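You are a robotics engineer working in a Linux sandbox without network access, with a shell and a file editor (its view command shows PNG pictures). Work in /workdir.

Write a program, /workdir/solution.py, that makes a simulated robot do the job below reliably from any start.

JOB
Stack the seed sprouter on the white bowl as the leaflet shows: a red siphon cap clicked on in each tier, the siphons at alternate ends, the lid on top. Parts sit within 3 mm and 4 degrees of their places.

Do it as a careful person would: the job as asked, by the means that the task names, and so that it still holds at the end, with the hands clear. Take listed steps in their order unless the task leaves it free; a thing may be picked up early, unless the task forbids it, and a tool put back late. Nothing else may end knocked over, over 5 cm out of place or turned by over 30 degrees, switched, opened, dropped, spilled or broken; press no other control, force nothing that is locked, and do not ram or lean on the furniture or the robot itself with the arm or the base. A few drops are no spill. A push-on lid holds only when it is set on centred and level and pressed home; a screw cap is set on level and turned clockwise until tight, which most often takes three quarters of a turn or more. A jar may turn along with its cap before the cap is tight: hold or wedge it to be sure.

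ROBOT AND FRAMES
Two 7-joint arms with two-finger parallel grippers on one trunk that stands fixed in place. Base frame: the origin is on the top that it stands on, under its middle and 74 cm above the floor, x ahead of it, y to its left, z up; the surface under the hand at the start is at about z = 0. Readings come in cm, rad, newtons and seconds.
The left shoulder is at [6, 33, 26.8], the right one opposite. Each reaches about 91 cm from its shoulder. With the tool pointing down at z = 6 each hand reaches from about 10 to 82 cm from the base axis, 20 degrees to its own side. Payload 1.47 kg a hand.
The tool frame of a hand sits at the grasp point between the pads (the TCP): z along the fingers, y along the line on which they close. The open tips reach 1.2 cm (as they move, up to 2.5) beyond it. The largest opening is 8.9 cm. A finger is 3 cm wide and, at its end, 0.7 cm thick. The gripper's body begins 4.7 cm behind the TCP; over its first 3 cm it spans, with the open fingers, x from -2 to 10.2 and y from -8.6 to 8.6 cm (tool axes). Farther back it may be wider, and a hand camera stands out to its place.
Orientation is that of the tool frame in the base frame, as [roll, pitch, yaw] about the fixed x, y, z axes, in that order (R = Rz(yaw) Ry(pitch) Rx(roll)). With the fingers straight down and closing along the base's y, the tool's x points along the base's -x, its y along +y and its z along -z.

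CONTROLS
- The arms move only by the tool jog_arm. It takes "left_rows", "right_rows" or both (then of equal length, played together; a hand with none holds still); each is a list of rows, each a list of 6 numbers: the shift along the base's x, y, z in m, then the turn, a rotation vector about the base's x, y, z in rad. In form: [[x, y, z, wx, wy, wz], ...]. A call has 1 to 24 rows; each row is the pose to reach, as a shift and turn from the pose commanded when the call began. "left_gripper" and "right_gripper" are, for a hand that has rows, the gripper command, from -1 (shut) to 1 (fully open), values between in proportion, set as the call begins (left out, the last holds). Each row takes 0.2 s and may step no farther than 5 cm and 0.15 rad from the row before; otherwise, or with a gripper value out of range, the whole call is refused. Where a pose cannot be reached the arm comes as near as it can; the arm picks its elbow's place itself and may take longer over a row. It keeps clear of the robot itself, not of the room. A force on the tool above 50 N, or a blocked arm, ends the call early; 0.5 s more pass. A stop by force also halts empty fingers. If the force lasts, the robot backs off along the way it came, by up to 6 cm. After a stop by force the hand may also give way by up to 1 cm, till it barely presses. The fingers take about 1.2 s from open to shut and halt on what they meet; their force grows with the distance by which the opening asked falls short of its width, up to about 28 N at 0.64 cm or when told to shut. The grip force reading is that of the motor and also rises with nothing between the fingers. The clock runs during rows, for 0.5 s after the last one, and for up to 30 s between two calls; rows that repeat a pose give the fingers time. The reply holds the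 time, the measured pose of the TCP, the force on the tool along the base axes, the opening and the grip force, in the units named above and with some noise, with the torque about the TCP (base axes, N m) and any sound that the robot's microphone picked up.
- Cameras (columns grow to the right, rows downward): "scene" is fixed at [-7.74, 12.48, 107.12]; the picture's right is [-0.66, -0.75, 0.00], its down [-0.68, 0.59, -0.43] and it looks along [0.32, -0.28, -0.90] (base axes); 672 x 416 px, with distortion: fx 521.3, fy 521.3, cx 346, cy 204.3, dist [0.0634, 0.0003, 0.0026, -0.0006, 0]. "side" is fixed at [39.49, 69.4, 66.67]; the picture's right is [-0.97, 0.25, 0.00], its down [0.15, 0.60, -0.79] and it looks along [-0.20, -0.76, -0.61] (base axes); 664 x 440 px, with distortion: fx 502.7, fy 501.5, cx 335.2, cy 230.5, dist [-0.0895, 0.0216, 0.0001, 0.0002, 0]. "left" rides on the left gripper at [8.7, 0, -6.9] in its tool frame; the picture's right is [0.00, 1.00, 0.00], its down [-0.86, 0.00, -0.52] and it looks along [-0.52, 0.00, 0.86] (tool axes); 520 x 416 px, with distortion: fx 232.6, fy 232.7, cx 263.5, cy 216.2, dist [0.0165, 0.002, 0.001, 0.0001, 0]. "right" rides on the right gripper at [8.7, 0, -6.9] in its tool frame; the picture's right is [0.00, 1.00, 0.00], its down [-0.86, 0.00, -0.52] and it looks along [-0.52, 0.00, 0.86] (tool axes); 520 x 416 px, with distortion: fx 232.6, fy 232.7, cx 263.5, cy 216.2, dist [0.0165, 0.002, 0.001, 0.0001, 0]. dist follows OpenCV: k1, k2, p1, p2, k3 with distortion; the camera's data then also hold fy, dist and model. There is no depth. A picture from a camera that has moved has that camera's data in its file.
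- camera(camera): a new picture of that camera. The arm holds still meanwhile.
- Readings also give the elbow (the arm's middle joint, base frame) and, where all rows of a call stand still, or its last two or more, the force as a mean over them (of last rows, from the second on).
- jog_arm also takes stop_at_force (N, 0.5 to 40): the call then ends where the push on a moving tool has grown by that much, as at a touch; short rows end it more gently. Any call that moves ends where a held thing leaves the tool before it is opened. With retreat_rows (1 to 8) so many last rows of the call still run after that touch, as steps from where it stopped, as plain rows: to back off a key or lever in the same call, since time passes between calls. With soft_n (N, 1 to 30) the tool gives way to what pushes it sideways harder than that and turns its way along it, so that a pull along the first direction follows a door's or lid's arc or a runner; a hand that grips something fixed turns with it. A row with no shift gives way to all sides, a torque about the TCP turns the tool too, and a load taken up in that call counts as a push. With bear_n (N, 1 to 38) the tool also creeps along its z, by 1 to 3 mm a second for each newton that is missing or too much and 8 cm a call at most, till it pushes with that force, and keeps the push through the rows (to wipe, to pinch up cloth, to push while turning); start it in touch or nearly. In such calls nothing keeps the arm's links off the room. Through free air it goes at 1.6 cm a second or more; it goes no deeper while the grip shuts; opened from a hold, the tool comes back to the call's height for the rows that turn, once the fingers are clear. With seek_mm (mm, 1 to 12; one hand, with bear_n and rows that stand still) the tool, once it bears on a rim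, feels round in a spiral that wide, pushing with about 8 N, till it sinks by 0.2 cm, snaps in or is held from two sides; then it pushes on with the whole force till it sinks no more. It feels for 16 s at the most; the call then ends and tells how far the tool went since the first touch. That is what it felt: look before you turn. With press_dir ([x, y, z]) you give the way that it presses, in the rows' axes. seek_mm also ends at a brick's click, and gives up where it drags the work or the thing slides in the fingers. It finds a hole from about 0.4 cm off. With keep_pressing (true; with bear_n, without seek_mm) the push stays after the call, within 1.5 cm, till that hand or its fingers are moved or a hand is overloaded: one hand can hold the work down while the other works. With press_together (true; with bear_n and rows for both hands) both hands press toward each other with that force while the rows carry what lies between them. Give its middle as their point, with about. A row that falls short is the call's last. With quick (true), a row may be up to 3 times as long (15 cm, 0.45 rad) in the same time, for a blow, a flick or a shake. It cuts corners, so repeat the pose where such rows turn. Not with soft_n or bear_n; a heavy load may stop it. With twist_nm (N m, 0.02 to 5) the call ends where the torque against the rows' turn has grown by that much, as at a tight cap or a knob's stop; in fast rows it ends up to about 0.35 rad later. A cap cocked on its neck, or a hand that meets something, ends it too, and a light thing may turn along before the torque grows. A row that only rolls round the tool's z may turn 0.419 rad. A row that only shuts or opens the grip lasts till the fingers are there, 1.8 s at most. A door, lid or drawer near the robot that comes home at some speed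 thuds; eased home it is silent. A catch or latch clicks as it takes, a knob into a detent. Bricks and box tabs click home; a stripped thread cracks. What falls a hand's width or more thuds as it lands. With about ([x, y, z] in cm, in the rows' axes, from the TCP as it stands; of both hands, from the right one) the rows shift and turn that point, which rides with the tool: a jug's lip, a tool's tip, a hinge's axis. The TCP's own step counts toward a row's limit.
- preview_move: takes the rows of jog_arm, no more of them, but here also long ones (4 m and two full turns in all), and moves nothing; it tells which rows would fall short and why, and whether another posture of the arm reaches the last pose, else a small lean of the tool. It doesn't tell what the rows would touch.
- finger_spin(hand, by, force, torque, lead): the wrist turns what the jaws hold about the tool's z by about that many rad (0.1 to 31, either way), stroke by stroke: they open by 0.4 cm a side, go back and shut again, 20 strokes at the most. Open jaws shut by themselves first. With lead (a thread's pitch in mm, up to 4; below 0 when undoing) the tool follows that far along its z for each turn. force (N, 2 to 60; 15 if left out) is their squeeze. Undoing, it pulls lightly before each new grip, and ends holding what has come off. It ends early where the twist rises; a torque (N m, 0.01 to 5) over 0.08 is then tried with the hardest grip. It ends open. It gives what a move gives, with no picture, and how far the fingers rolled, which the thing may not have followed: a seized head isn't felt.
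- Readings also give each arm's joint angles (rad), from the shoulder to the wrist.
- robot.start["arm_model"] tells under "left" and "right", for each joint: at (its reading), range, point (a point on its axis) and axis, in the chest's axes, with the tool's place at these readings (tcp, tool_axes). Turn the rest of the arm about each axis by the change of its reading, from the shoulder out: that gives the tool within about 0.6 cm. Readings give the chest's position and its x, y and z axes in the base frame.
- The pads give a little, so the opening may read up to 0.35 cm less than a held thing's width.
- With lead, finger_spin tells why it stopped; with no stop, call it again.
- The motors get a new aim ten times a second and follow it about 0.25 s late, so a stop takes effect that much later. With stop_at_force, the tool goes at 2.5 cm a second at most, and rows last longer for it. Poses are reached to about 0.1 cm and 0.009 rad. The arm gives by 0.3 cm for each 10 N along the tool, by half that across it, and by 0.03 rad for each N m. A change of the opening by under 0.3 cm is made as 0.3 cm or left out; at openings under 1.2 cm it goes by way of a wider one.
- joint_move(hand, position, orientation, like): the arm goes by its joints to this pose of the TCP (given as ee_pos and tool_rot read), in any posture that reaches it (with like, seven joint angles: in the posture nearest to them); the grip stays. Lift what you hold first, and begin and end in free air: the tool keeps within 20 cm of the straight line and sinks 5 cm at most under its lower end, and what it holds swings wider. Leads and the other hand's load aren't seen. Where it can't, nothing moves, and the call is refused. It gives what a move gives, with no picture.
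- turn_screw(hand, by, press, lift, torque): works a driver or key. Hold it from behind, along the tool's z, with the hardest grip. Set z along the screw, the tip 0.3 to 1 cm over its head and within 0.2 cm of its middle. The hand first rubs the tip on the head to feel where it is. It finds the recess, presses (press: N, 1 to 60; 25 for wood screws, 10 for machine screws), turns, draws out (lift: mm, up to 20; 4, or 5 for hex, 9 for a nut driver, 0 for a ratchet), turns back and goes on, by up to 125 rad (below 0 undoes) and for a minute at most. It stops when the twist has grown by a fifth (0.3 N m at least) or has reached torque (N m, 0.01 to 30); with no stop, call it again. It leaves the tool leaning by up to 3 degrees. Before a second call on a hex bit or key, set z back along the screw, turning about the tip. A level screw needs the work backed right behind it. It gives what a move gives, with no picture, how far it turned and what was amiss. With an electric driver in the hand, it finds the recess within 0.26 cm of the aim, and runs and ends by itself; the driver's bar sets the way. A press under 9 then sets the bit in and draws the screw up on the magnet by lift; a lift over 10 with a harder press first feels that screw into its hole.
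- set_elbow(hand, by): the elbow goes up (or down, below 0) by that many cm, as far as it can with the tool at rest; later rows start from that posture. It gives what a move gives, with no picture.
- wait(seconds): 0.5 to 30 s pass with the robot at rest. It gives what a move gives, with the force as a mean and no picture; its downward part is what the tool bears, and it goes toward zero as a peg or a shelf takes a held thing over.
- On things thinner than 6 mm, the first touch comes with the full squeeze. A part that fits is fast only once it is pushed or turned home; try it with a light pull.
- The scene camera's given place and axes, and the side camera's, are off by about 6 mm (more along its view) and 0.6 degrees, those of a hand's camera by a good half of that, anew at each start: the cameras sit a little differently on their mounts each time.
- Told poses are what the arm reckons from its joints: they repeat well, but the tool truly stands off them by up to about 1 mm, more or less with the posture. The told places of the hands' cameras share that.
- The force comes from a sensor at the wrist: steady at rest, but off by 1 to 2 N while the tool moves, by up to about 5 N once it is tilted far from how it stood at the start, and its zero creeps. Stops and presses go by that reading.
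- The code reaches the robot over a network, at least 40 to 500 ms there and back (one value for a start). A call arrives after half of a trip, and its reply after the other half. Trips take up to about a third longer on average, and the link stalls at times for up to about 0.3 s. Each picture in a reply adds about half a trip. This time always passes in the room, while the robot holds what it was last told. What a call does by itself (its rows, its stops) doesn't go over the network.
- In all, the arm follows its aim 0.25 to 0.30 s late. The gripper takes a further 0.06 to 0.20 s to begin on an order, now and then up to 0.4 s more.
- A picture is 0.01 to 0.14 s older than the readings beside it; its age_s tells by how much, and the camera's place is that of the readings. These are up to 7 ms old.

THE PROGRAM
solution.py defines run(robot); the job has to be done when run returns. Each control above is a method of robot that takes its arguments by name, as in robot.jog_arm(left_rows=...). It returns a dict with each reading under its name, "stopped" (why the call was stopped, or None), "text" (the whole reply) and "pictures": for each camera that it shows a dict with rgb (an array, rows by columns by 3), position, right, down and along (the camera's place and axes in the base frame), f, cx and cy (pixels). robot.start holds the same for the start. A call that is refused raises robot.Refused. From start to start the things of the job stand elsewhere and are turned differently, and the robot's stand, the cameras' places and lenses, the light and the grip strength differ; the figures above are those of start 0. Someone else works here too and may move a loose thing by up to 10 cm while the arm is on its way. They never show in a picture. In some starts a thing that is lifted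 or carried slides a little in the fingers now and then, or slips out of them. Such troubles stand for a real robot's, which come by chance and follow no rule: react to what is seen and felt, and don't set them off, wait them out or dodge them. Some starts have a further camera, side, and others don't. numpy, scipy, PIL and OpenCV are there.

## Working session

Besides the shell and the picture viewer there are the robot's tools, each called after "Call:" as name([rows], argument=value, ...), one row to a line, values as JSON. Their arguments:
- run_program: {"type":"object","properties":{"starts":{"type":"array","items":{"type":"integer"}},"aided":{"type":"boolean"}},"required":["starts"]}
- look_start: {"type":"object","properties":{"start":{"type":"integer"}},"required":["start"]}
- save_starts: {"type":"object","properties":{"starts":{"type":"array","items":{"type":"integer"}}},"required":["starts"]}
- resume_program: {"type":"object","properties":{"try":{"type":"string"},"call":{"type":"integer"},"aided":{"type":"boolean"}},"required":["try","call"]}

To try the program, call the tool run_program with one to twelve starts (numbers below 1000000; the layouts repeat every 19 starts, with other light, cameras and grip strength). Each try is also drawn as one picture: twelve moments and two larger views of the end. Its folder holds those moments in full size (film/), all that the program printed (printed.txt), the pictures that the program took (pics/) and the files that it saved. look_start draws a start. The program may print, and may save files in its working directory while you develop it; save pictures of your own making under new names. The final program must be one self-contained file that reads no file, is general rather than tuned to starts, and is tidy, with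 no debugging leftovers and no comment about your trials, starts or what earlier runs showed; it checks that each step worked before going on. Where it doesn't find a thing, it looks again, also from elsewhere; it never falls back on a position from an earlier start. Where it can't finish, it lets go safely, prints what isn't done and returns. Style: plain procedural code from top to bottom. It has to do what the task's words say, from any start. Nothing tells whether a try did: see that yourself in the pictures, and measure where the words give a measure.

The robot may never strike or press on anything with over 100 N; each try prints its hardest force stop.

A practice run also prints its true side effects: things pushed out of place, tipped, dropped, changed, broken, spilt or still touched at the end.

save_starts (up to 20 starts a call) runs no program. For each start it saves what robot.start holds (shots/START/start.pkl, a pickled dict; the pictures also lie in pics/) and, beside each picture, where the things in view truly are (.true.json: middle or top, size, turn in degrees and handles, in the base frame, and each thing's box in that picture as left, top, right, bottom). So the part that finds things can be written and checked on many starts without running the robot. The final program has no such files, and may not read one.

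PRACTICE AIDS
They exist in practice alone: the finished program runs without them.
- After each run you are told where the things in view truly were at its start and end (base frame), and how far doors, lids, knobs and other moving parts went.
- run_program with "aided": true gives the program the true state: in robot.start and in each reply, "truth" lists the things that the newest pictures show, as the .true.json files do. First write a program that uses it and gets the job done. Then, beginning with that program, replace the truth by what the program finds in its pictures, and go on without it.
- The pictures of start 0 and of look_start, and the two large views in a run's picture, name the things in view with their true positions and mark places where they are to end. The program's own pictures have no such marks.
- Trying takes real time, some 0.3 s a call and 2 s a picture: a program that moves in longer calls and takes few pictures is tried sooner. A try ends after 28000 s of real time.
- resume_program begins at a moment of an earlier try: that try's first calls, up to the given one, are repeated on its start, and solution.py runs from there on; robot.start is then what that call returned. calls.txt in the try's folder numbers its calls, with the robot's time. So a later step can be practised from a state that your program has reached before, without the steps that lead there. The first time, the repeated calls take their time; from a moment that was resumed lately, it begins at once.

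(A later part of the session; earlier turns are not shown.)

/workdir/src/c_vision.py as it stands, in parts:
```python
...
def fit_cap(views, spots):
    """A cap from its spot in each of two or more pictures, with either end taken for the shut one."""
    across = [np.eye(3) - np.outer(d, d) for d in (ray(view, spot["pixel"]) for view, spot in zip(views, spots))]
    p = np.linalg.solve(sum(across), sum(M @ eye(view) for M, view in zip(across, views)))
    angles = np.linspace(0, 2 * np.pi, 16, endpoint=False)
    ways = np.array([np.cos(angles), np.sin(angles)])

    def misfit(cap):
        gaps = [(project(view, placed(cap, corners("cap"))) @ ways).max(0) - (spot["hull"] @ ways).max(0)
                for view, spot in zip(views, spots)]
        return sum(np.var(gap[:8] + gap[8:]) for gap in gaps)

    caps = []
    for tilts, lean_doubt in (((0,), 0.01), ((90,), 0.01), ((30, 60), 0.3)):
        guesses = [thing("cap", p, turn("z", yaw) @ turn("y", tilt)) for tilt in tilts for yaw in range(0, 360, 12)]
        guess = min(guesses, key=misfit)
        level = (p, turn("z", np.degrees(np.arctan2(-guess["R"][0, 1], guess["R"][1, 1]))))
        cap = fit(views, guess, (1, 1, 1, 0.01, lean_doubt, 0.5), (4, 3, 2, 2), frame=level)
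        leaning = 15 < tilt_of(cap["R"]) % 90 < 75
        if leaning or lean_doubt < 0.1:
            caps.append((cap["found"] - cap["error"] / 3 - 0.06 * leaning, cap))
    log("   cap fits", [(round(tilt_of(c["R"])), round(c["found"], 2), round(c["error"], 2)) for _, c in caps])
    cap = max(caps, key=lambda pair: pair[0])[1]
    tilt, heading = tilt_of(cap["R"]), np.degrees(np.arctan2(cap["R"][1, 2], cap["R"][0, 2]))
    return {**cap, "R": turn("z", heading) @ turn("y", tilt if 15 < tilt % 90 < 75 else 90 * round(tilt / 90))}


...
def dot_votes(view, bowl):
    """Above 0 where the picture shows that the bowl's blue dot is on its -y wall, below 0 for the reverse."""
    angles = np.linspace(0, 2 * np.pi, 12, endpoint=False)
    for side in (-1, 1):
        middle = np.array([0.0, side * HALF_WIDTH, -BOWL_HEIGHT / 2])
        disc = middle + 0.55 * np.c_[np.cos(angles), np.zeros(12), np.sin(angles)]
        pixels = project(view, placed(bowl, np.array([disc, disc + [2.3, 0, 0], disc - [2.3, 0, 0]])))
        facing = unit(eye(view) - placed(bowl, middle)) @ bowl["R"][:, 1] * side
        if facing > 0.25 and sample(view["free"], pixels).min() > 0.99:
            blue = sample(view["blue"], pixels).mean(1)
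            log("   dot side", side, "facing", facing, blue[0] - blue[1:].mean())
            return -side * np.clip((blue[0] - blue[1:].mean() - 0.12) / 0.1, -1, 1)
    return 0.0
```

```bash
cd /workdir; cat > dev_log.sh <<'E'
#!/bin/bash
# usage: dev_log.sh rundir [from] [to]
grep -v -e "cap fits" -e "   press " -e " dot side" -e "   bowl " -e " spigot " runs/$1*/printed.txt | sed -e 's/array(//g' -e 's/  */ /g' -e 's/\(\.[0-9][0-9]\)[0-9]*/\1/g' | cut -c1-${W:-200} | awk -v a=${2:-0} -v b=${3:-99999} '{n=substr($1,2)+0; if (n>=a && n<=b) print}'
E
chmod +x dev_log.sh; ./dev_log.sh 015_start5 0 460
```

```text
[0 0s] STEP get_ready 0 level 0
[7 11s] leaflet 0.95 [53.5 1. 0. ] 0.0
[7 11s] survey ('lid', [ 42.8, -30.3, 1.8]), 0.97) ('tier', [ 40.4, -12.3, 4.9]), 0.88) ('tier', [44.8, 39.3, 4.9]), 0.88) ('tier', [33.6, 24.5, 4.9]), 0.86) ('tier', [ 42.4, -30.3, 4.9]), 0.62) ('tie
[26 37s] mount right [-0.26 -0.01 -0.35] [-0.55 0.31 0.12] bias 0.04 [0.15 0.21 0.09 0.09 0.12 0.12] [36.8 4.96 4.77]
[47 66s] mount left [-0.06 -0.05 -0.04] [ 0.09 -0.37 -0. ] bias 0.26 [0.17 0.08 0.15 0.1 0.19 0.16] [36.81 4.78 4.85]
[47 66s] dot -4.0
[47 66s] STEP stack_tier 0 level 0
[52 75s] tier [ 39.95 -12.66 4.75] 0.13 tilt 0.13 shift [-0.45 -0.36 -0.15] found 1.0 0.03 ERR [ 0.05 0.14 -0.15] yaw 0 tilt 0
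[52 75s] grip ('right', 0.38, [-0. , -4.86, 0.45]), [ 0.43, -0.13, -0. , 2.55, -0. , 0.72, 0.43]))
[56 80s] tier [ 39.98 -12.67 4.77] 0.06 tilt 0.26 shift [ 0.02 -0.01 0.02] found 1.0 0.03 ERR [ 0.07 0.13 -0.13] yaw 0 tilt 0
[58 86s] lowered [-0.01 -0.03 -0.06] [-0.2 0.1 0. ] False
[59 88s] shut 0.29 [-0.4 0.2 0. ] [ 0.02 -4.86 0.37]
[64 94s] in hand [-0.07 -4.98 0.41] shift [-0.09 -0.12 0.04] turn [ 0.08 -0.15 -0.14] found 0.96 0.09 ERR [ 0.14 0.05 -0.11] yaw -0 tilt 0
[64 94s] stack [36.87 4.92 4.77] -72.52 shift [ 0.06 0.14 -0.07] found 1.0 0.03 tilt 0.44 ERR [ 0.06 0.04 -0.03] yaw 0 tilt 0
[70 101s] in hand [-0.08 -4.96 0.38] shift [-0.01 0.03 -0.03] turn [ 0.2 0.03 -0.06] found 0.98 0.09 ERR [ 0.07 0.02 -0.1 ] yaw 0 tilt 1
[75 107s] lowered [0.02 0.03 0.28] [-0.2 0.4 0. ] True
[75 107s] nest -0.12 [0.06, -0.06, 0.01]
[80 112s] on stack tier [-0.09 -0. -0.04] yaw 0.22 tilt 0.12 found 0.99 0.05 ERR [ 0.04 0.1 -0.07] yaw -0 tilt 0
[80 112s] STEP fit_siphon 0 level 1
[92 125s] cap [ 34.18 -14.84 1.83] [0. 0. 1.] found 0.95 0.07 ERR [ 0.08 0.16 -0.17] yaw 0 tilt 0
[92 125s] end 1 facing 1.0 ratio 1.06
[92 125s] end 1 facing 0.79 ratio 1.14
[92 125s] cap plan ('right', 0.3, None, None, [0. , 0. , 2.3]), [ 0., 0., -1.]), [ 0.57, -0.22, -0. , 2.7 , 0. , 0.67, 1.88]))
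[96 129s] cap from hover [-0.06 0.01 0. ] found 0.96 ERR [ 0.02 0.17 -0.17] yaw 0 tilt 0
[100 137s] lowered [-0.02 0.09 0.01] [-0.3 0. -0.2] False
[101 138s] shut 1.67 [-0.3 0. 0.2] [0.07 0. 2.31]
[106 144s] in hand [-0.03 -0.1 2.32] shift [-0.1 -0.1 0.01] turn [ 0. -2.11 0. ] found 0.8 0.11 ERR [ 0.08 0.18 -0.16] yaw 0 tilt 0
[106 144s] stack [36.84 4.96 8.11] -72.23 shift [ 0. -0.05 -0.03] found 0.98 0.02 tilt 0.37 ERR [ 0.04 0.07 -0.09] yaw -0 tilt 0
[112 150s] in hand [-0.04 -0.1 2.35] shift [-0.01 -0. 0.03] turn [ 0. -0.28 -0. ] found 0.85 0.11 ERR [ 0.05 0.17 -0.24] yaw 0 tilt 2
[118 159s] lowered [-0.01 0.01 0.33] [-0.7 0.7 0.4] True
[118 159s] cap touch [-0.01 0.01 0.03] [-0.7 0.7 0.4]
[124 165s] stack [36.9 4.79 8.09] -72.5 shift [ 0.06 -0.17 -0.02] found 0.98 0.02 tilt 0.38 ERR [ 0.09 -0. -0.11] yaw 0 tilt 0
[129 172s] lowered [ 0.02 -0.03 0.75] [-0.6 -0.3 0.4] True
[137 179s] HEARD ['heard: snap'] snap
[141 185s] stack [36.87 4.83 8.17] -72.55 shift [-0.02 0.04 0.08] found 1.0 0.03 tilt 0.01 ERR [ 0.07 0.03 -0.03] yaw 0 tilt 0
[141 185s] cap in tier [ 4.84 -0.01 -1.8 ] 2.13
[141 185s] STEP stack_tier 0 level 1
[146 194s] tier [33.85 24.94 4.92] 169.28 tilt 0.21 shift [0.25 0.44 0.02] found 0.98 0.03 ERR [ 0.05 -0.06 0.02] yaw 0 tilt 0
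[146 194s] grip ('left', 0.74, [-0. , -4.86, 0.45]), [ 0.44, -0.4 , -0. , 2.8 , 0. , 0.74, 0.25]))
[150 201s] tier [33.91 24.92 4.92] 169.23 tilt 0.16 shift [ 0.05 -0.02 -0. ] found 0.95 0.03 ERR [ 0.1 -0.08 0.02] yaw 0 tilt 0
[155 210s] lowered [ 0.01 -0.03 0.01] [ 0.1 -0.6 -0.1] False
[156 211s] shut 0.29 [-0.2 -0.3 -0.1] [-0.01 -4.86 0.45]
[161 217s] in hand [ 0.05 -4.8 0.47] shift [0.06 0.06 0.02] turn [-0.05 -0.19 0.04] found 0.83 0.1 ERR [ 0. -0.17 0.07] yaw 0 tilt 0
[161 217s] stack [36.85 4.59 8.24] -72.65 shift [-0.02 -0.24 0.08] found 1.0 0.03 tilt 0.31 ERR [ 0.05 -0.2 0.04] yaw 0 tilt 0
[166 222s] in hand [ 0.02 -4.8 0.51] shift [-0.03 0. 0.04] turn [ 0.92 -0.02 0.02] found 0.88 0.09 ERR [ 0.07 -0.09 0.04] yaw 0 tilt 0
[171 228s] lowered [-0.02 -0.02 0.26] [-0.5 0.1 0. ] True
[171 228s] nest -0.14 [-0.02, -0.12, 0.02]
[176 234s] on stack tier [-0.01 -0.03 0.07] yaw -0.23 tilt 0.47 found 1.0 0.05 ERR [ 0.1 -0.1 0.12] yaw 0 tilt 0
[176 234s] STEP fit_siphon 0 level 2
[182 241s] cap [ 31.03 -20.33 1.71] [-0.7 0.72 0. ] found 0.93 0.06 ERR [ 0.03 -0.13 0.01] yaw 0 tilt 90
[185 245s] cap [ 31.02 -20.32 1.74] [-0.69 0.72 0. ] found 0.95 0.04 ERR [ 0.02 -0.12 0.04] yaw 0 tilt 90
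[185 245s] end -1 facing 0.52 ratio 0.3
[188 251s] cap [ 31.01 -20.34 1.76] [-0.69 0.73 0. ] found 1.0 0.03 ERR [ 0.01 -0.14 0.06] yaw 0 tilt 90
[188 251s] end -1 facing 0.52 ratio 0.29
[188 251s] end 1 facing 0.52 ratio 1.14
[188 251s] cap plan ('right', 2.68, True, 60, [-0.1 , 0. , 2.65]), [ 0.87, 0. , -0.5 ]), [ 0.77, -0.38, 0.08, 2.88, -0.7 , 0.83, -0.95]))
[195 263s] cap from hover [ 0.25 -0.04 -0.4 ] found 1.0 ERR [ 0.26 -0.17 -0.34] yaw 0 tilt 90
[200 272s] lowered [-0.01 -0.02 0.18] [-0.9 0.3 0.4] True
[202 274s] shut 1.67 [-0.9 0.2 -0.1] [0.04 0. 2.88]
[209 287s] lowered [-0.02 -0.11 0.62] [-1.1 -0.5 1.2] True
[209 287s] set down 0.02 1.67
[219 299s] cap [34.2 24.62 1.69] [0. 0. 1.] found 0.75 0.07 ERR [-0. 0.02 -0.31] yaw 0 tilt 0
[219 299s] end 1 facing 1.0 ratio 1.14
[219 299s] end 1 facing 0.8 ratio 1.19
[219 299s] cap plan ('right', 0.41, None, None, [0. , 0. , 2.3]), [ 0., 0., -1.]), [ 1.12, 0.72, 0. , 1.4 , -0. , 1.03, -0.19]))
[222 302s] cap from hover [ 0.02 -0.02 -0. ] found 0.9 ERR [ 0.02 -0. -0.32] yaw 0 tilt 0
[227 310s] lowered [ 0.02 -0.01 0.02] [-0.4 0.2 -0.2] False
[228 312s] shut 1.67 [-0.4 0.2 0. ] [-0. -0. 2.32]
[233 317s] in hand [-0.12 0.02 2.35] shift [-0.12 0.02 0.03] turn [-0.01 -2.95 -0. ] found 0.9 0.1 ERR [ 0.08 -0.14 -0.35] yaw 0 tilt 0
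[233 317s] stack [36.86 4.78 11.48] 107.13 shift [-0.03 0.19 -0.24] found 1.0 0.02 tilt 0.06 ERR [ 0.06 0.08 -0.12] yaw 0 tilt 0
[239 323s] in hand [-0.1 0.03 2.34] shift [ 0.02 0.01 -0.01] turn [-0.01 0.32 -0. ] found 0.8 0.11 ERR [ 0.08 -0.14 -0.32] yaw 0 tilt 3
[245 331s] lowered [-0.01 -0. 1.3 ] [-0.7 -0.2 0.6] True
[245 331s] cap touch [-0.01 -0. 1. ] [-0.7 -0.2 0.6]
[246 331s] STOPPED jog_arm stopped in row 4 (right hand): it sank and bears again, or is held from two sides; the commanded pose is now the measured one
[246 335s] seek [ 0.08 -0.2 -0.09] [-0.6 0.1 1.1]
[252 342s] stack [36.88 4.88 11.48] 107.4 shift [0.01 0.1 0. ] found 1.0 0.02 tilt 0.08 ERR [-0.02 0.07 -0.12] yaw 0 tilt 0
[257 348s] lowered [0.06 0.05 0.75] [-0.6 0. 0.5] True
[264 354s] HEARD ['heard: snap'] snap
[268 361s] stack [36.83 4.76 11.47] 107.64 shift [-0.04 -0.12 -0.01] found 1.0 0.03 tilt 0.04 ERR [ 0.04 0.06 -0.13] yaw -0 tilt 0
[268 361s] cap in tier [ 4.86 -0. -1.8 ] 2.24
[268 361s] STEP stack_tier 0 level 2
[273 369s] tier [44.78 39.5 4.91] 170.28 tilt 0.21 shift [-0.02 0.2 0.01] found 0.97 0.03 ERR [ 0.07 -0.1 0.01] yaw 0 tilt 0
[273 369s] grip ('left', 0.81, [-0. , -4.86, 0.45]), [-0.04, -0.11, -0. , 2.53, -0. , 0.73, -0.21]))
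[276 372s] tier [44.78 39.48 4.93] 170.17 tilt 0.2 shift [ 0. -0.01 0.02] found 0.96 0.03 ERR [ 0.08 -0.11 0.03] yaw 0 tilt 0
[278 378s] lowered [ 0.04 -0. -0.02] [-0.4 -0.1 -0.1] False
[279 380s] shut 0.29 [-0.5 -0.1 -0.2] [-0.02 -4.86 0.41]
[285 389s] in hand [-0.07 -4.88 0.44] shift [-0.05 -0.02 0.03] turn [-0. -0.09 0.06] found 0.79 0.1 ERR [-0.04 -0.09 0. ] yaw 0 tilt 0
[285 389s] stack [36.81 4.64 11.61] 107.54 shift [-0.02 -0.12 0.14] found 1.0 0.03 tilt 0.32 ERR [ 0.01 -0.07 0.01] yaw -0 tilt 0
[291 395s] in hand [-0.12 -4.86 0.47] shift [-0.05 0.02 0.03] turn [0.68 0.02 0.07] found 1.0 0.09 ERR [ 0.06 -0.07 0.02] yaw 0 tilt 0
[295 401s] lowered [ 0.03 -0.03 0.34] [-0.4 0.1 0.7] True
[295 401s] nest -0.06 [-0.12, -0.03, -0.01]
[300 406s] on stack tier [0.02 0.01 0.04] yaw -0.33 tilt 0.22 found 0.96 0.04 ERR [ 0.02 -0.09 0.05] yaw 0 tilt 0
[300 406s] STEP fit_siphon 0 level 3
[306 414s] cap [ 22.13 -29.83 0.94] [ 0.84 -0.55 0. ] found 0.93 0.05 ERR [ 0.03 -0.13 0.14] yaw 0 tilt 90
[310 420s] cap [ 22.12 -29.81 0.9 ] [ 0.83 -0.55 0. ] found 0.93 0.04 ERR [ 0.02 -0.11 0.1 ] yaw 0 tilt 90
[310 420s] end -1 facing 0.53 ratio 0.63
[314 427s] cap [ 22.14 -29.79 0.88] [ 0.83 -0.55 0. ] found 0.98 0.03 ERR [ 0.04 -0.09 0.08] yaw 0 tilt 90
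[314 427s] end -1 facing 0.53 ratio 0.64
[314 427s] end 1 facing 0.54 ratio 1.12
[314 427s] cap plan ('right', 2.76, True, 60, [-0.1 , 0. , 2.65]), [ 0.87, -0. , -0.5 ]), [-0.16, -0.41, 0.03, 2.84, 0.25, 1.19, 0.3 ]))
[321 439s] cap from hover [ 0.2 0.13 -0. ] found 0.9 ERR [0.24 0.03 0.07] yaw 0 tilt 90
[325 447s] lowered [-0.03 0.01 0.5 ] [-1.3 -0.2 0. ] True
[330 453s] stack [36.83 4.82 14.89] -72.77 shift [ 0.01 0.2 -0.16] found 0.91 0.03 tilt 0.03 ERR [ 0.03 0.12 -0.11] yaw 0 tilt 0
[339 464s] survey ('lid', [ 42.4, -30.7, 1.8]), 0.97) ('tier', [ 42. , -30.7, 4.9]), 0.62) ('tier', [36.8, 6.5, 4.9]), 0.48) ('tier', [ 6. , -32.7, 4.9]), 0.4) ('tier', [ 7.2, 32.5, 4.9]), 0.37) ('tie
[339 464s] STEP fit_siphon 1 level 3
[347 475s] cap [ 22.14 -29.78 0.76] [-0.84 0.55 0. ] found 0.94 0.06 ERR [ 0.04 -0.08 -0.04] yaw 0 tilt 90
[347 475s] end 1 facing 0.51 ratio 0.9
[351 482s] cap [ 22.14 -29.79 0.91] [ 0.84 -0.55 0. ] found 0.93 0.04 ERR [ 0.04 -0.09 0.11] yaw 0 tilt 90
[351 482s] end -1 facing 0.51 ratio 0.77
[351 482s] end 1 facing 0.54 ratio 1.17
[351 482s] cap plan ('left', 5.76, False, 0, [0. , 0. , 1.8]), [-0., 1., -0.]), [ 1.32, 0.75, 0. , 1.36, -0. , 1.04, 2.31]))
[355 488s] cap from hover [ 0.04 -0.01 -0. ] found 0.9 ERR [ 0.07 -0.1 0.11] yaw 0 tilt 90
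[360 497s] lowered [ 0.1 -0.06 0.75] [-0.3 0.6 1. ] True
[362 499s] shut 2.2 [-0.5 0.2 0. ] [ 0.02 -0. 2.69]
[368 511s] lowered [0.07 0.09 0.76] [-0.4 0. 0.1] True
[368 511s] set down 0.16 2.2
[378 521s] cap [ 40.06 -12.55 1.76] [-0.86 0.51 0. ] found 0.9 0.05 ERR [ 0.06 -0.15 0.06] yaw 0 tilt 90
[381 525s] cap [ 40.06 -12.57 1.75] [ 0.86 -0.51 0. ] found 0.95 0.04 ERR [ 0.06 -0.17 0.05] yaw 0 tilt 90
[381 525s] end 1 facing 0.53 ratio 1.18
[384 530s] cap [ 39.99 -12.53 1.74] [-0.85 0.52 0. ] found 0.93 0.03 ERR [-0.01 -0.13 0.04] yaw 0 tilt 90
[384 530s] end -1 facing 0.54 ratio 1.13
[384 530s] end 1 facing 0.53 ratio 0.87
[384 530s] cap plan ('left', 2.22, True, 60, [-0.1 , 0. , 2.65]), [ 0.87, -0. , -0.5 ]), [0.83, 1.05, 0.06, 0.8 , 0.11, 1.79, 0.32]))
[387 536s] cap from hover [ 0.01 -0.01 -0.01] found 1.0 ERR [ 0. -0.14 0.03] yaw 0 tilt 90
[392 545s] lowered [0.01 0.01 0.02] [-0.6 -0.5 -0.3] False
[393 546s] shut 1.67 [-0.6 -0.5 -0.1] [-0.1 -0. 2.67]
[400 561s] lowered [-0.04 -0.07 0.84] [-1.6 0.5 1.6] True
[400 561s] set down 0.24 1.67
[410 571s] cap [ 39.84 -12.89 1.96] [0. 0. 1.] found 1.0 0.06 ERR [ 0.04 -0.19 -0.04] yaw 0 tilt 0
[410 571s] end 1 facing 1.0 ratio 1.18
[410 571s] end 1 facing 0.8 ratio 1.1
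[410 571s] cap plan ('left', 0.64, None, None, [0. , 0. , 2.3]), [ 0., 0., -1.]), [ 0.94, 0.48, -0. , 1.79, 0. , 0.88, 1.72]))
[413 574s] cap from hover [ 0.01 0. -0.01] found 1.0 ERR [ 0.05 -0.19 -0.05] yaw 0 tilt 0
[415 580s] lowered [ 0.02 0.01 -0.04] [-0.6 -0.1 -0.3] False
[416 581s] shut 1.67 [-0.5 -0.5 0.5] [0.03 0. 2.33]
[422 590s] in hand [0.01 0.08 2.49] shift [-0.02 0.08 0.16] turn [-0. -0.37 -0. ] found 0.8 0.1 ERR [-0.07 0.06 -0.21] yaw 0 tilt 0
[422 590s] stack [36.8 4.57 15.01] -72.83 shift [-0.03 -0.25 0.13] found 1.0 0.02 tilt 0.1 ERR [ 0. -0.13 0.01] yaw 0 tilt 0
[428 595s] in hand [-0.03 0.07 2.5 ] shift [-0.04 -0.01 0.01] turn [ 0.01 -0.62 -0. ] found 0.9 0.11 ERR [-0.04 0.12 -0.29] yaw 0 tilt 0
[432 601s] lowered [-0. 0.01 1.22] [-0.6 -0.1 0.1] True
[432 601s] cap touch [-0. 0.01 0.92] [-0.6 -0.1 0.1]
[433 601s] STOPPED jog_arm stopped in row 4 (left hand): it sank and bears again, or is held from two sides; the commanded pose is now the measured one
[433 608s] seek [ 0.22 0.2 -0.15] [-1.3 0.1 1.1]
[439 615s] stack [36.96 4.49 15.05] -71.15 shift [ 0.16 -0.07 0.03] found 1.0 0.02 tilt 0.16 ERR [ 0.06 -0.1 0.05] yaw -0 tilt 0
[443 621s] lowered [ 0.03 -0.02 0.69] [-0.6 -0.2 0.6] True
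[452 629s] HEARD ['heard: snap'] snap
[456 635s] stack [36.74 4.78 15.08] -71.56 shift [-0.22 0.29 0.03] found 1.0 0.03 tilt 0.03 ERR [ 0.04 -0.12 0.08] yaw 0 tilt 0
[456 635s] cap in tier [ 4.83 0.01 -1.8 ] 2.03
[456 635s] STEP close_lid 0 level 3
[459 639s] REFUSED right [-0.01 -0.7 0. 1.7 0. 2. -0. ] [ 0.17 -0.47 0.09 2.9 -0.19 0.57 0.94]
The sprouter is stacked.
cpu 16.2
```

View /workdir/runs/015_start5/film.png

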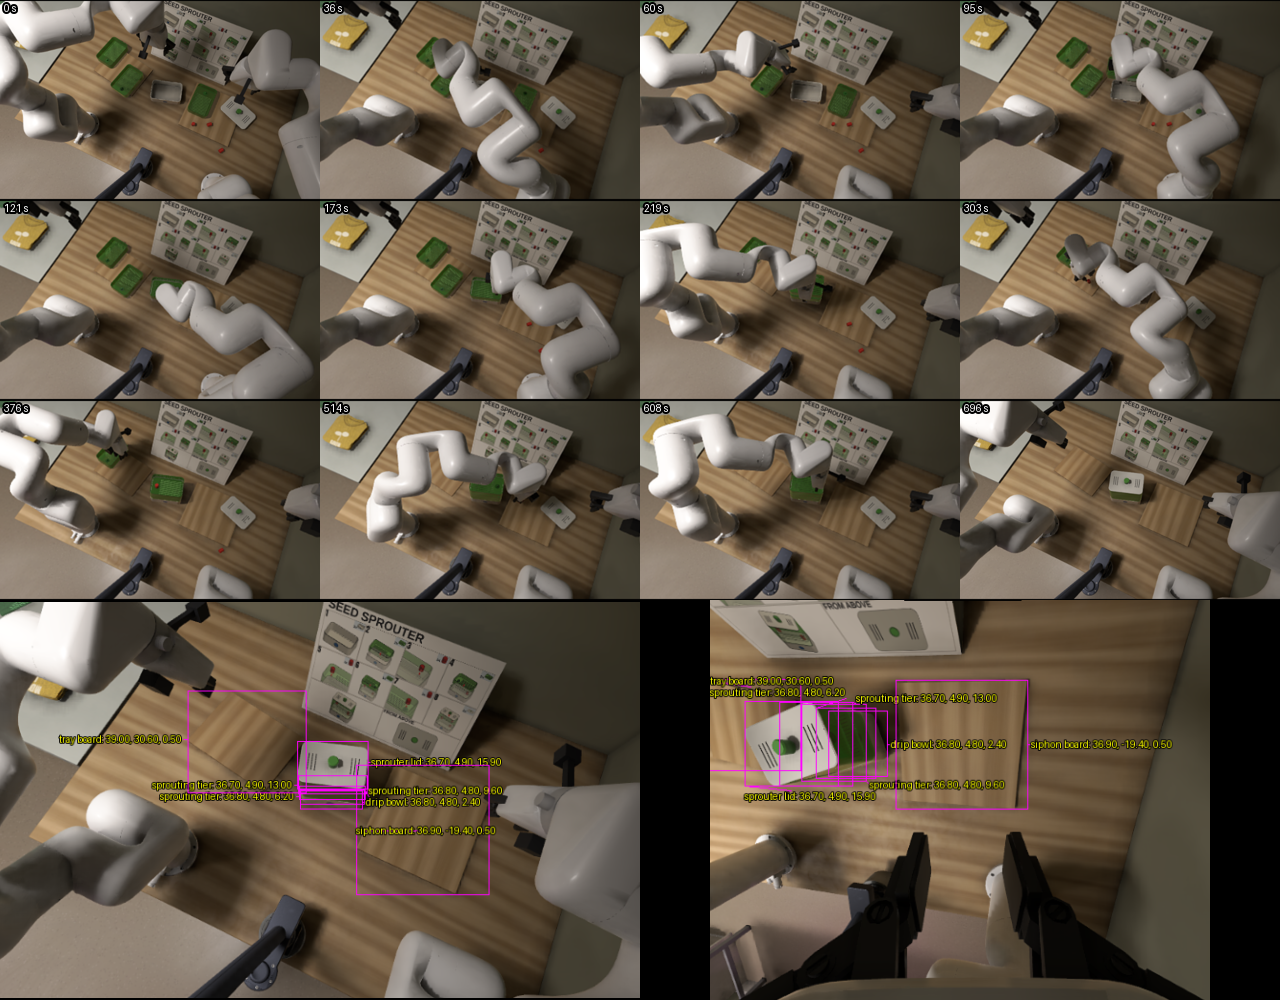

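```bash
cd /workdir && ./dev_log.sh 015_start20 0 470 | grep -v -e " end " -e survey
```

```text
[0 0s] STEP get_ready 0 level 0
[8 13s] leaflet 0.93 [48.5 2. 0. ] 1.0
[27 41s] mount right [-0.07 0.15 0.02] [ 0.1 -0.08 0.09] bias 0.04 [0.16 0.19 0.13 0.12 0.22 0.16] [32.3 5.08 4.76]
[48 76s] mount left [0.09 0.26 0.82] [ 0.41 -0.1 -0.21] bias 0.09 [0.16 0.19 0.15 0.11 0.18 0.12] [32.15 5.13 4.75]
[48 76s] dot -4.0
[48 76s] STEP stack_tier 0 level 0
[53 87s] tier [ 34.94 -12.85 4.8 ] -0.07 tilt 0.24 shift [ 0.14 -0.35 -0.1 ] found 1.0 0.03 ERR [ 0.04 -0.06 -0.1 ] yaw -0 tilt 0
[53 87s] grip ('right', 0.58, [ 0. , -4.86, 0.45]), [ 0.72, -0.1 , -0. , 2.53, -0.01, 0.72, -2.42]))
[57 93s] tier [ 34.94 -12.87 4.78] -0.05 tilt 0.45 shift [ 0.01 -0.02 -0.02] found 0.92 0.03 ERR [ 0.06 -0.08 -0.12] yaw -0 tilt 0
[59 100s] lowered [0.04 0.01 0.04] [ 0.1 -0.1 0.4] False
[60 101s] shut 0.29 [-0.1 0.1 0.6] [ 0.05 -4.86 0.49]
[65 110s] in hand [ 0.12 -4.82 0.49] shift [0.07 0.04 0. ] turn [-0.1 0.44 0.13] found 1.0 0.09 ERR [ 0.08 0. -0.09] yaw -0 tilt 1
[65 110s] stack [32.32 5.07 4.72] -122.33 shift [ 0.17 -0.07 -0.03] found 0.98 0.03 tilt 0.04 ERR [ 0.12 -0.03 -0.08] yaw -0 tilt 0
[70 116s] in hand [ 0.13 -4.82 0.49] shift [ 0.01 0. -0. ] turn [ 0.16 -0.26 0.09] found 0.98 0.08 ERR [ 0.11 -0.06 -0.11] yaw -0 tilt 0
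[75 123s] lowered [0.02 0.01 0.35] [-0.3 0.4 0.8] True
[75 123s] nest -0.05 [-0.1, 0.01, -0.02]
[80 129s] on stack tier [-0.02 0.05 -0.02] yaw 0.42 tilt 0.53 found 1.0 0.04 ERR [ 0.07 -0.06 -0.1 ] yaw 0 tilt 0
[80 129s] STEP fit_siphon 0 level 1
[86 138s] cap [ 23. -10.38 1.71] [-0.9 -0.43 0. ] found 0.83 0.06 ERR [ 0.1 -0.08 0.01] yaw 0 tilt 90
[89 143s] cap [ 23. -10.36 1.67] [-0.91 -0.42 0. ] found 0.87 0.05 ERR [ 0.1 -0.06 -0.03] yaw 0 tilt 90
[92 149s] cap [ 22.99 -10.35 1.66] [-0.9 -0.43 0. ] found 0.92 0.04 ERR [ 0.09 -0.05 -0.04] yaw 0 tilt 90
[92 149s] cap plan ('right', 5.07, False, 0, [0. , 0. , 1.8]), [ 1., -0., -0.]), [ 0.93, -0.41, -0. , 2.87, -0. , 0.68, -2.66]))
[96 154s] cap from hover [-0.02 -0.03 -0.01] found 0.94 ERR [ 0.07 -0.08 -0.05] yaw 0 tilt 90
[101 164s] lowered [ 0.04 -0.02 0.04] [-0.2 -0.1 0.2] False
[102 166s] shut 1.68 [-0.2 -0.1 0.2] [0.02 0. 1.84]
[107 179s] lowered [-0.02 -0.01 0.55] [-0.3 -0.2 0.5] True
[107 179s] set down -0.05 1.68
[118 193s] cap [ 34.78 -12.93 1.72] [-0.51 -0.86 0. ] found 0.83 0.05 ERR [-0.02 -0.03 0.02] yaw 0 tilt 90
[121 198s] cap [ 34.81 -12.92 1.68] [0.51 0.86 0. ] found 0.88 0.04 ERR [ 0.01 -0.02 -0.02] yaw 0 tilt 90
[124 204s] cap [ 34.82 -12.95 1.64] [0.5 0.87 0. ] found 0.91 0.03 ERR [ 0.02 -0.05 -0.06] yaw 0 tilt 90
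[124 204s] cap plan ('right', 2.51, True, -30, [-0.7 , -0. , 2.45]), [-0.5 , -0. , -0.87]), [ 1.2 , 0.76, -0.51, 1.65, -0.02, 1.8 , 2.72]))
[128 210s] cap from hover [ 0. 0.03 -0.01] found 0.98 ERR [ 0.02 -0.01 -0.07] yaw 0 tilt 90
[133 220s] lowered [ 0.01 -0.05 0.08] [-0.7 0.6 -1.9] False
[134 221s] shut 1.68 [-0.5 0.5 -1.9] [-0.79 0. 2.45]
[140 236s] lowered [ 0.04 -0. 0.84] [-0.5 0.3 0. ] True
[140 236s] set down 0.24 1.68
[150 248s] cap [ 35.15 -12.88 1.9 ] [0. 0. 1.] found 0.95 0.06 ERR [ 0.05 -0.08 -0.1 ] yaw 0 tilt 0
[150 248s] cap plan ('right', 0.45, None, None, [0. , 0. , 2.3]), [ 0., 0., -1.]), [ 0.6 , -0.16, 0. , 2.63, 0. , 0.67, 0.34]))
[153 251s] cap from hover [ 0.04 0.01 -0.01] found 1.0 ERR [ 0.1 -0.07 -0.11] yaw 0 tilt 0
[158 261s] lowered [0. 0.05 0.02] [0. 0.2 0.2] False
[159 262s] shut 1.68 [0.1 0.2 0.3] [-0. 0. 2.31]
[164 269s] in hand [-0.21 0.07 2.41] shift [-0.21 0.07 0.1 ] turn [-0. -5.23 -0. ] found 0.9 0.11 ERR [-0.01 -0.21 -0.22] yaw 0 tilt 0
[164 269s] stack [32.35 5.03 8.09] -121.89 shift [-0.02 -0.02 -0.01] found 1.0 0.02 tilt 0.06 ERR [ 0.05 -0.07 -0.11] yaw 0 tilt 0
[167 272s] in hand [-0.23 0.07 2.4 ] shift [-0.01 0. -0.01] turn [ 0. -0.22 -0. ] found 0.95 0.11 ERR [-0.01 -0.1 -0.2 ] yaw 0 tilt 5
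[167 272s] stack [32.35 5.02 8.1 ] -121.91 shift [-0.01 -0.01 0.01] found 1.0 0.03 tilt 0.04 ERR [ 0.05 -0.08 -0.1 ] yaw 0 tilt 0
[173 278s] in hand [-0.22 0.07 2.42] shift [ 0. -0. 0.01] turn [ 0.01 -0.06 0. ] found 0.85 0.11 ERR [ 0.08 -0.19 -0.29] yaw 0 tilt 5
[179 287s] lowered [ 0.02 -0.02 1.14] [0. 0.1 0.1] True
[179 287s] cap touch [ 0.02 -0.02 0.84] [0. 0.1 0.1]
[180 305s] seek [-0.03 0.1 -0.1 ] [-0.7 -5.6 9.4]
[186 313s] stack [32.54 4.93 8.08] -125.17 shift [ 0.2 -0.09 -0.02] found 1.0 0.02 tilt 0.02 ERR [ 0.05 -0.07 -0.12] yaw -0 tilt 0
[191 321s] lowered [-0.03 0.05 0.75] [-0.2 -0.1 0.8] True
[197 327s] HEARD ['heard: snap'] snap
[201 333s] stack [32.53 4.85 8.09] -125.41 shift [-0.01 -0.08 0.02] found 1.0 0.03 tilt 0.38 ERR [ 0.13 -0.06 -0.11] yaw -0 tilt 0
[201 333s] cap in tier [ 4.86 -0.01 -1.8 ] 2.36
[201 333s] STEP stack_tier 0 level 1
[206 342s] tier [34.52 23.39 4.81] -2.94 tilt 0.04 shift [-0.28 -0.11 -0.09] found 0.94 0.03 ERR [-0.08 -0. -0.09] yaw 0 tilt 0
[206 342s] grip ('left', 0.40, [0. , 4.86, 0.45]), [ 0.16, -0.43, 0. , 2.82, -0. , 0.75, 0.11]))
[210 349s] tier [34.52 23.39 4.85] -3.02 tilt 0.03 shift [ 0. -0.01 0.03] found 1.0 0.03 ERR [-0.08 -0.01 -0.05] yaw -0 tilt 0
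[215 359s] lowered [0.01 0.01 0.02] [-0.8 0.6 0.2] False
[216 361s] shut 0.29 [-0.7 0.3 0.3] [-0.02 4.86 0.47]
[222 370s] in hand [-0.03 4.77 0.48] shift [-0.01 -0.09 0.01] turn [0. 0.11 0.13] found 0.71 0.1 ERR [-0.14 -0.07 -0.02] yaw 0 tilt 0
[222 370s] stack [32.32 4.88 8.13] -125.29 shift [-0.21 0.03 0.03] found 1.0 0.03 tilt 0.16 ERR [-0.08 -0.01 -0.07] yaw -0 tilt 0
[228 377s] in hand [-0.02 4.77 0.53] shift [0.02 0. 0.05] turn [-0.02 0.08 -0.05] found 0.87 0.08 ERR [-0.15 -0.05 -0.03] yaw -0 tilt 0
[233 384s] lowered [ 0.06 -0.04 0.38] [-0.6 0.1 0.1] True
[233 384s] nest -0.02 [0.05, -0.1, 0.0]
[238 390s] on stack tier [ 0.03 -0.03 -0. ] yaw 0.15 tilt 0.15 found 1.0 0.04 ERR [-0.14 -0.01 -0.08] yaw -0 tilt 0
[238 390s] STEP fit_siphon 0 level 2
[244 398s] cap [ 22.54 -19.33 1.88] [0. 0. 1.] found 1.0 0.05 ERR [-0.16 0.07 -0.12] yaw 0 tilt 0
[244 398s] cap plan ('left', 0.61, None, None, [0. , 0. , 2.3]), [ 0., 0., -1.]), [ 1.26, 0.41, 0. , 1.89, -0. , 0.84, 0.48]))
[248 402s] cap from hover [-0. 0.02 -0. ] found 1.0 ERR [-0.16 0.09 -0.12] yaw 0 tilt 0
[253 412s] lowered [ 0.01 -0.04 0.1 ] [-0.6 0.4 0.2] False
[255 414s] shut 1.68 [-0.6 0.1 -0.1] [-0.04 -0. 2.41]
[260 421s] in hand [-0.1 -0.03 2.48] shift [-0.05 -0.03 0.07] turn [ 0.01 -1.18 0. ] found 0.85 0.1 ERR [-0.21 -0.17 -0.21] yaw 0 tilt 0
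[260 421s] stack [32.39 4.86 11.53] 54.79 shift [ 0.03 -0.03 0. ] found 0.98 0.02 tilt 0.1 ERR [-0.11 -0.04 -0.07] yaw -0 tilt 0
[266 429s] in hand [-0.14 -0.09 2.51] shift [-0.05 -0.05 0.03] turn [ 0.01 -0.91 -0. ] found 0.9 0.1 ERR [-0.22 -0.12 -0.18] yaw 0 tilt 1
[272 438s] lowered [0.01 0.02 1.35] [-0.8 0.3 0.9] True
[272 438s] cap touch [0.01 0.02 1.05] [-0.8 0.3 0.9]
[273 438s] STOPPED jog_arm stopped in row 4 (left hand): it sank and bears again, or is held from two sides; the commanded pose is now the measured one
[273 442s] seek [-0.09 -0.14 -0.05] [-1. 0.2 1.4]
[279 450s] stack [32.45 4.87 11.54] 54.8 shift [0.06 0.01 0.01] found 1.0 0.02 tilt 0.16 ERR [-0.05 -0.03 -0.06] yaw -0 tilt 0
[284 458s] lowered [ 0.02 -0.02 0.7 ] [-0.6 0.2 0.9] True
[290 464s] HEARD ['heard: snap'] snap
[294 470s] stack [32.34 4.95 11.54] 54.74 shift [-0.11 0.08 0. ] found 1.0 0.03 tilt 0.02 ERR [-0.16 0.05 -0.06] yaw -0 tilt 0
[294 470s] cap in tier [ 4.87 0. -1.8 ] 2.24
[294 470s] STEP stack_tier 0 level 2
[297 475s] tier [35.21 36.56 4.81] -2.95 tilt 0.11 shift [-0.39 -0.54 -0.09] found 1.0 0.03 ERR [-0.08 -0.04 -0.09] yaw 0 tilt 0
[297 475s] grip ('left', 0.91, [ 0. , -4.86, 0.45]), [ 0.05, -0.44, 0. , 2.83, -0. , 0.75, -0. ]))
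[301 483s] tier [35.23 36.56 4.82] -2.89 tilt 0.04 shift [0.01 0. 0.02] found 0.97 0.03 ERR [-0.07 -0.04 -0.08] yaw 0 tilt 0
[306 493s] lowered [-0.07 0.03 -0.02] [-0.1 0.1 0. ] False
[307 494s] shut 0.29 [-0.2 0. -0.2] [-0.02 -4.86 0.39]
[312 502s] in hand [ 0.02 -4.78 0.42] shift [0.04 0.08 0.02] turn [-0.03 0.21 -0. ] found 0.7 0.1 ERR [-0.11 0.04 -0.05] yaw -0 tilt 0
[312 502s] stack [32.37 4.96 11.55] 54.73 shift [0.03 0.02 0.01] found 0.94 0.03 tilt 0.13 ERR [-0.13 0.06 -0.05] yaw -0 tilt 0
[318 509s] in hand [ 0.01 -4.81 0.45] shift [-0.01 -0.03 0.03] turn [ 0.22 -0.11 -0. ] found 0.89 0.08 ERR [-0.04 0.06 -0.09] yaw -0 tilt 0
[323 516s] lowered [ 0.05 -0.04 0.31] [-0.7 0.4 0.7] True
[323 516s] nest -0.09 [-0.11, -0.07, -0.01]
[328 523s] on stack tier [ 0.05 0.01 -0.05] yaw -0.21 tilt 0.04 found 1.0 0.04 ERR [-0.15 0.01 -0.09] yaw -0 tilt 0
[328 523s] STEP fit_siphon 0 level 3
[334 531s] cap [ 26.82 -23.59 1.64] [ 1. -0.07 0. ] found 0.94 0.06 ERR [-0.08 0.01 -0.06] yaw 0 tilt 90
[337 537s] cap [ 26.8 -23.59 1.68] [ 1. -0.07 0. ] found 0.92 0.04 ERR [-0.1 0.01 -0.02] yaw 0 tilt 90
[337 537s] cap plan ('left', 1.77, True, 60, [-0.1 , -0. , 2.65]), [ 0.87, -0. , -0.5 ]), [0.94, 0.88, 0.16, 1.16, 0.31, 1.42, 0.9 ]))
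[341 542s] cap from hover [-0.06 -0.02 0. ] found 0.92 ERR [-0.16 -0.01 -0.02] yaw 0 tilt 90
[346 552s] lowered [0. 0.03 0.02] [-0.9 0.1 0.4] False
[347 553s] shut 1.68 [-0.9 0. 0.5] [-0.09 0. 2.69]
[355 568s] lowered [ 0.02 -0.04 0.74] [0.2 0.2 1.2] True
[355 568s] set down 0.14 1.68
[365 580s] cap [ 35. -12.8 1.9] [0. 0. 1.] found 0.98 0.05 ERR [-0.1 -0. -0.1] yaw 0 tilt 0
[365 580s] cap plan ('left', 0.32, None, None, [0. , 0. , 2.3]), [ 0., 0., -1.]), [ 1.01, 0.4 , -0. , 1.92, 0. , 0.83, 1.79]))
[368 583s] cap from hover [-0.03 -0.02 -0.01] found 1.0 ERR [-0.13 -0.02 -0.1 ] yaw 0 tilt 0
[373 593s] lowered [ 0.02 -0.03 -0.03] [-0.3 -0.1 0.5] False
[374 595s] shut 1.68 [-0.2 0. 0.4] [ 0. -0. 2.3]
[379 601s] in hand [-0.12 -0.06 2.38] shift [-0.13 -0.06 0.08] turn [ 0.01 -3.16 -0. ] found 0.95 0.1 ERR [-0.2 -0.12 -0.23] yaw 0 tilt 0
[379 601s] stack [32.34 4.86 14.94] -125.49 shift [-0.01 -0.06 0.03] found 1.0 0.02 tilt 0.19 ERR [-0.15 -0.04 -0.06] yaw -0 tilt 0
[385 607s] in hand [-0.12 -0.06 2.41] shift [ 0.01 -0. 0.03] turn [ 0. -0.03 0. ] found 0.9 0.1 ERR [-0.22 -0.13 -0.21] yaw 0 tilt 3
[391 618s] lowered [-0.01 -0.05 0.28] [-0.3 0.4 1.4] True
[391 618s] cap touch [-0.01 -0.05 -0.02] [-0.3 0.4 1.4]
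[397 625s] stack [32.4 4.95 14.93] -125.54 shift [ 0.05 0.09 -0.01] found 1.0 0.02 tilt 0.24 ERR [-0.1 0.06 -0.07] yaw 0 tilt 0
[400 630s] lowered [0.02 0.01 0.7 ] [-0.1 0.5 1.1] True
[408 639s] HEARD ['heard: snap'] snap
[412 645s] stack [32.26 5.05 14.93] -125.53 shift [-0.13 0.1 -0. ] found 1.0 0.03 tilt 0.02 ERR [-0.14 0.05 -0.07] yaw 0 tilt 0
[415 648s] stack [32.26 5.05 14.93] -125.55 shift [-0.01 -0.01 0. ] found 1.0 0.03 tilt 0.01 ERR [-0.14 0.05 -0.07] yaw 0 tilt 0
[455 707s] STEP fit_siphon 1 level 3
[460 716s] stack [32.43 4.99 14.9 ] -125.63 shift [ 0.17 -0.05 -0.03] found 1.0 0.02 tilt 0.07 ERR [ 0.03 -0.01 -0.1 ] yaw 0 tilt 0
[460 716s] cap in tier [ 4.84 -0.01 -1.8 ] 2.36
[467 726s] STEP fit_siphon 2 level 3
The sprouter is stacked.
cpu 16.7
```

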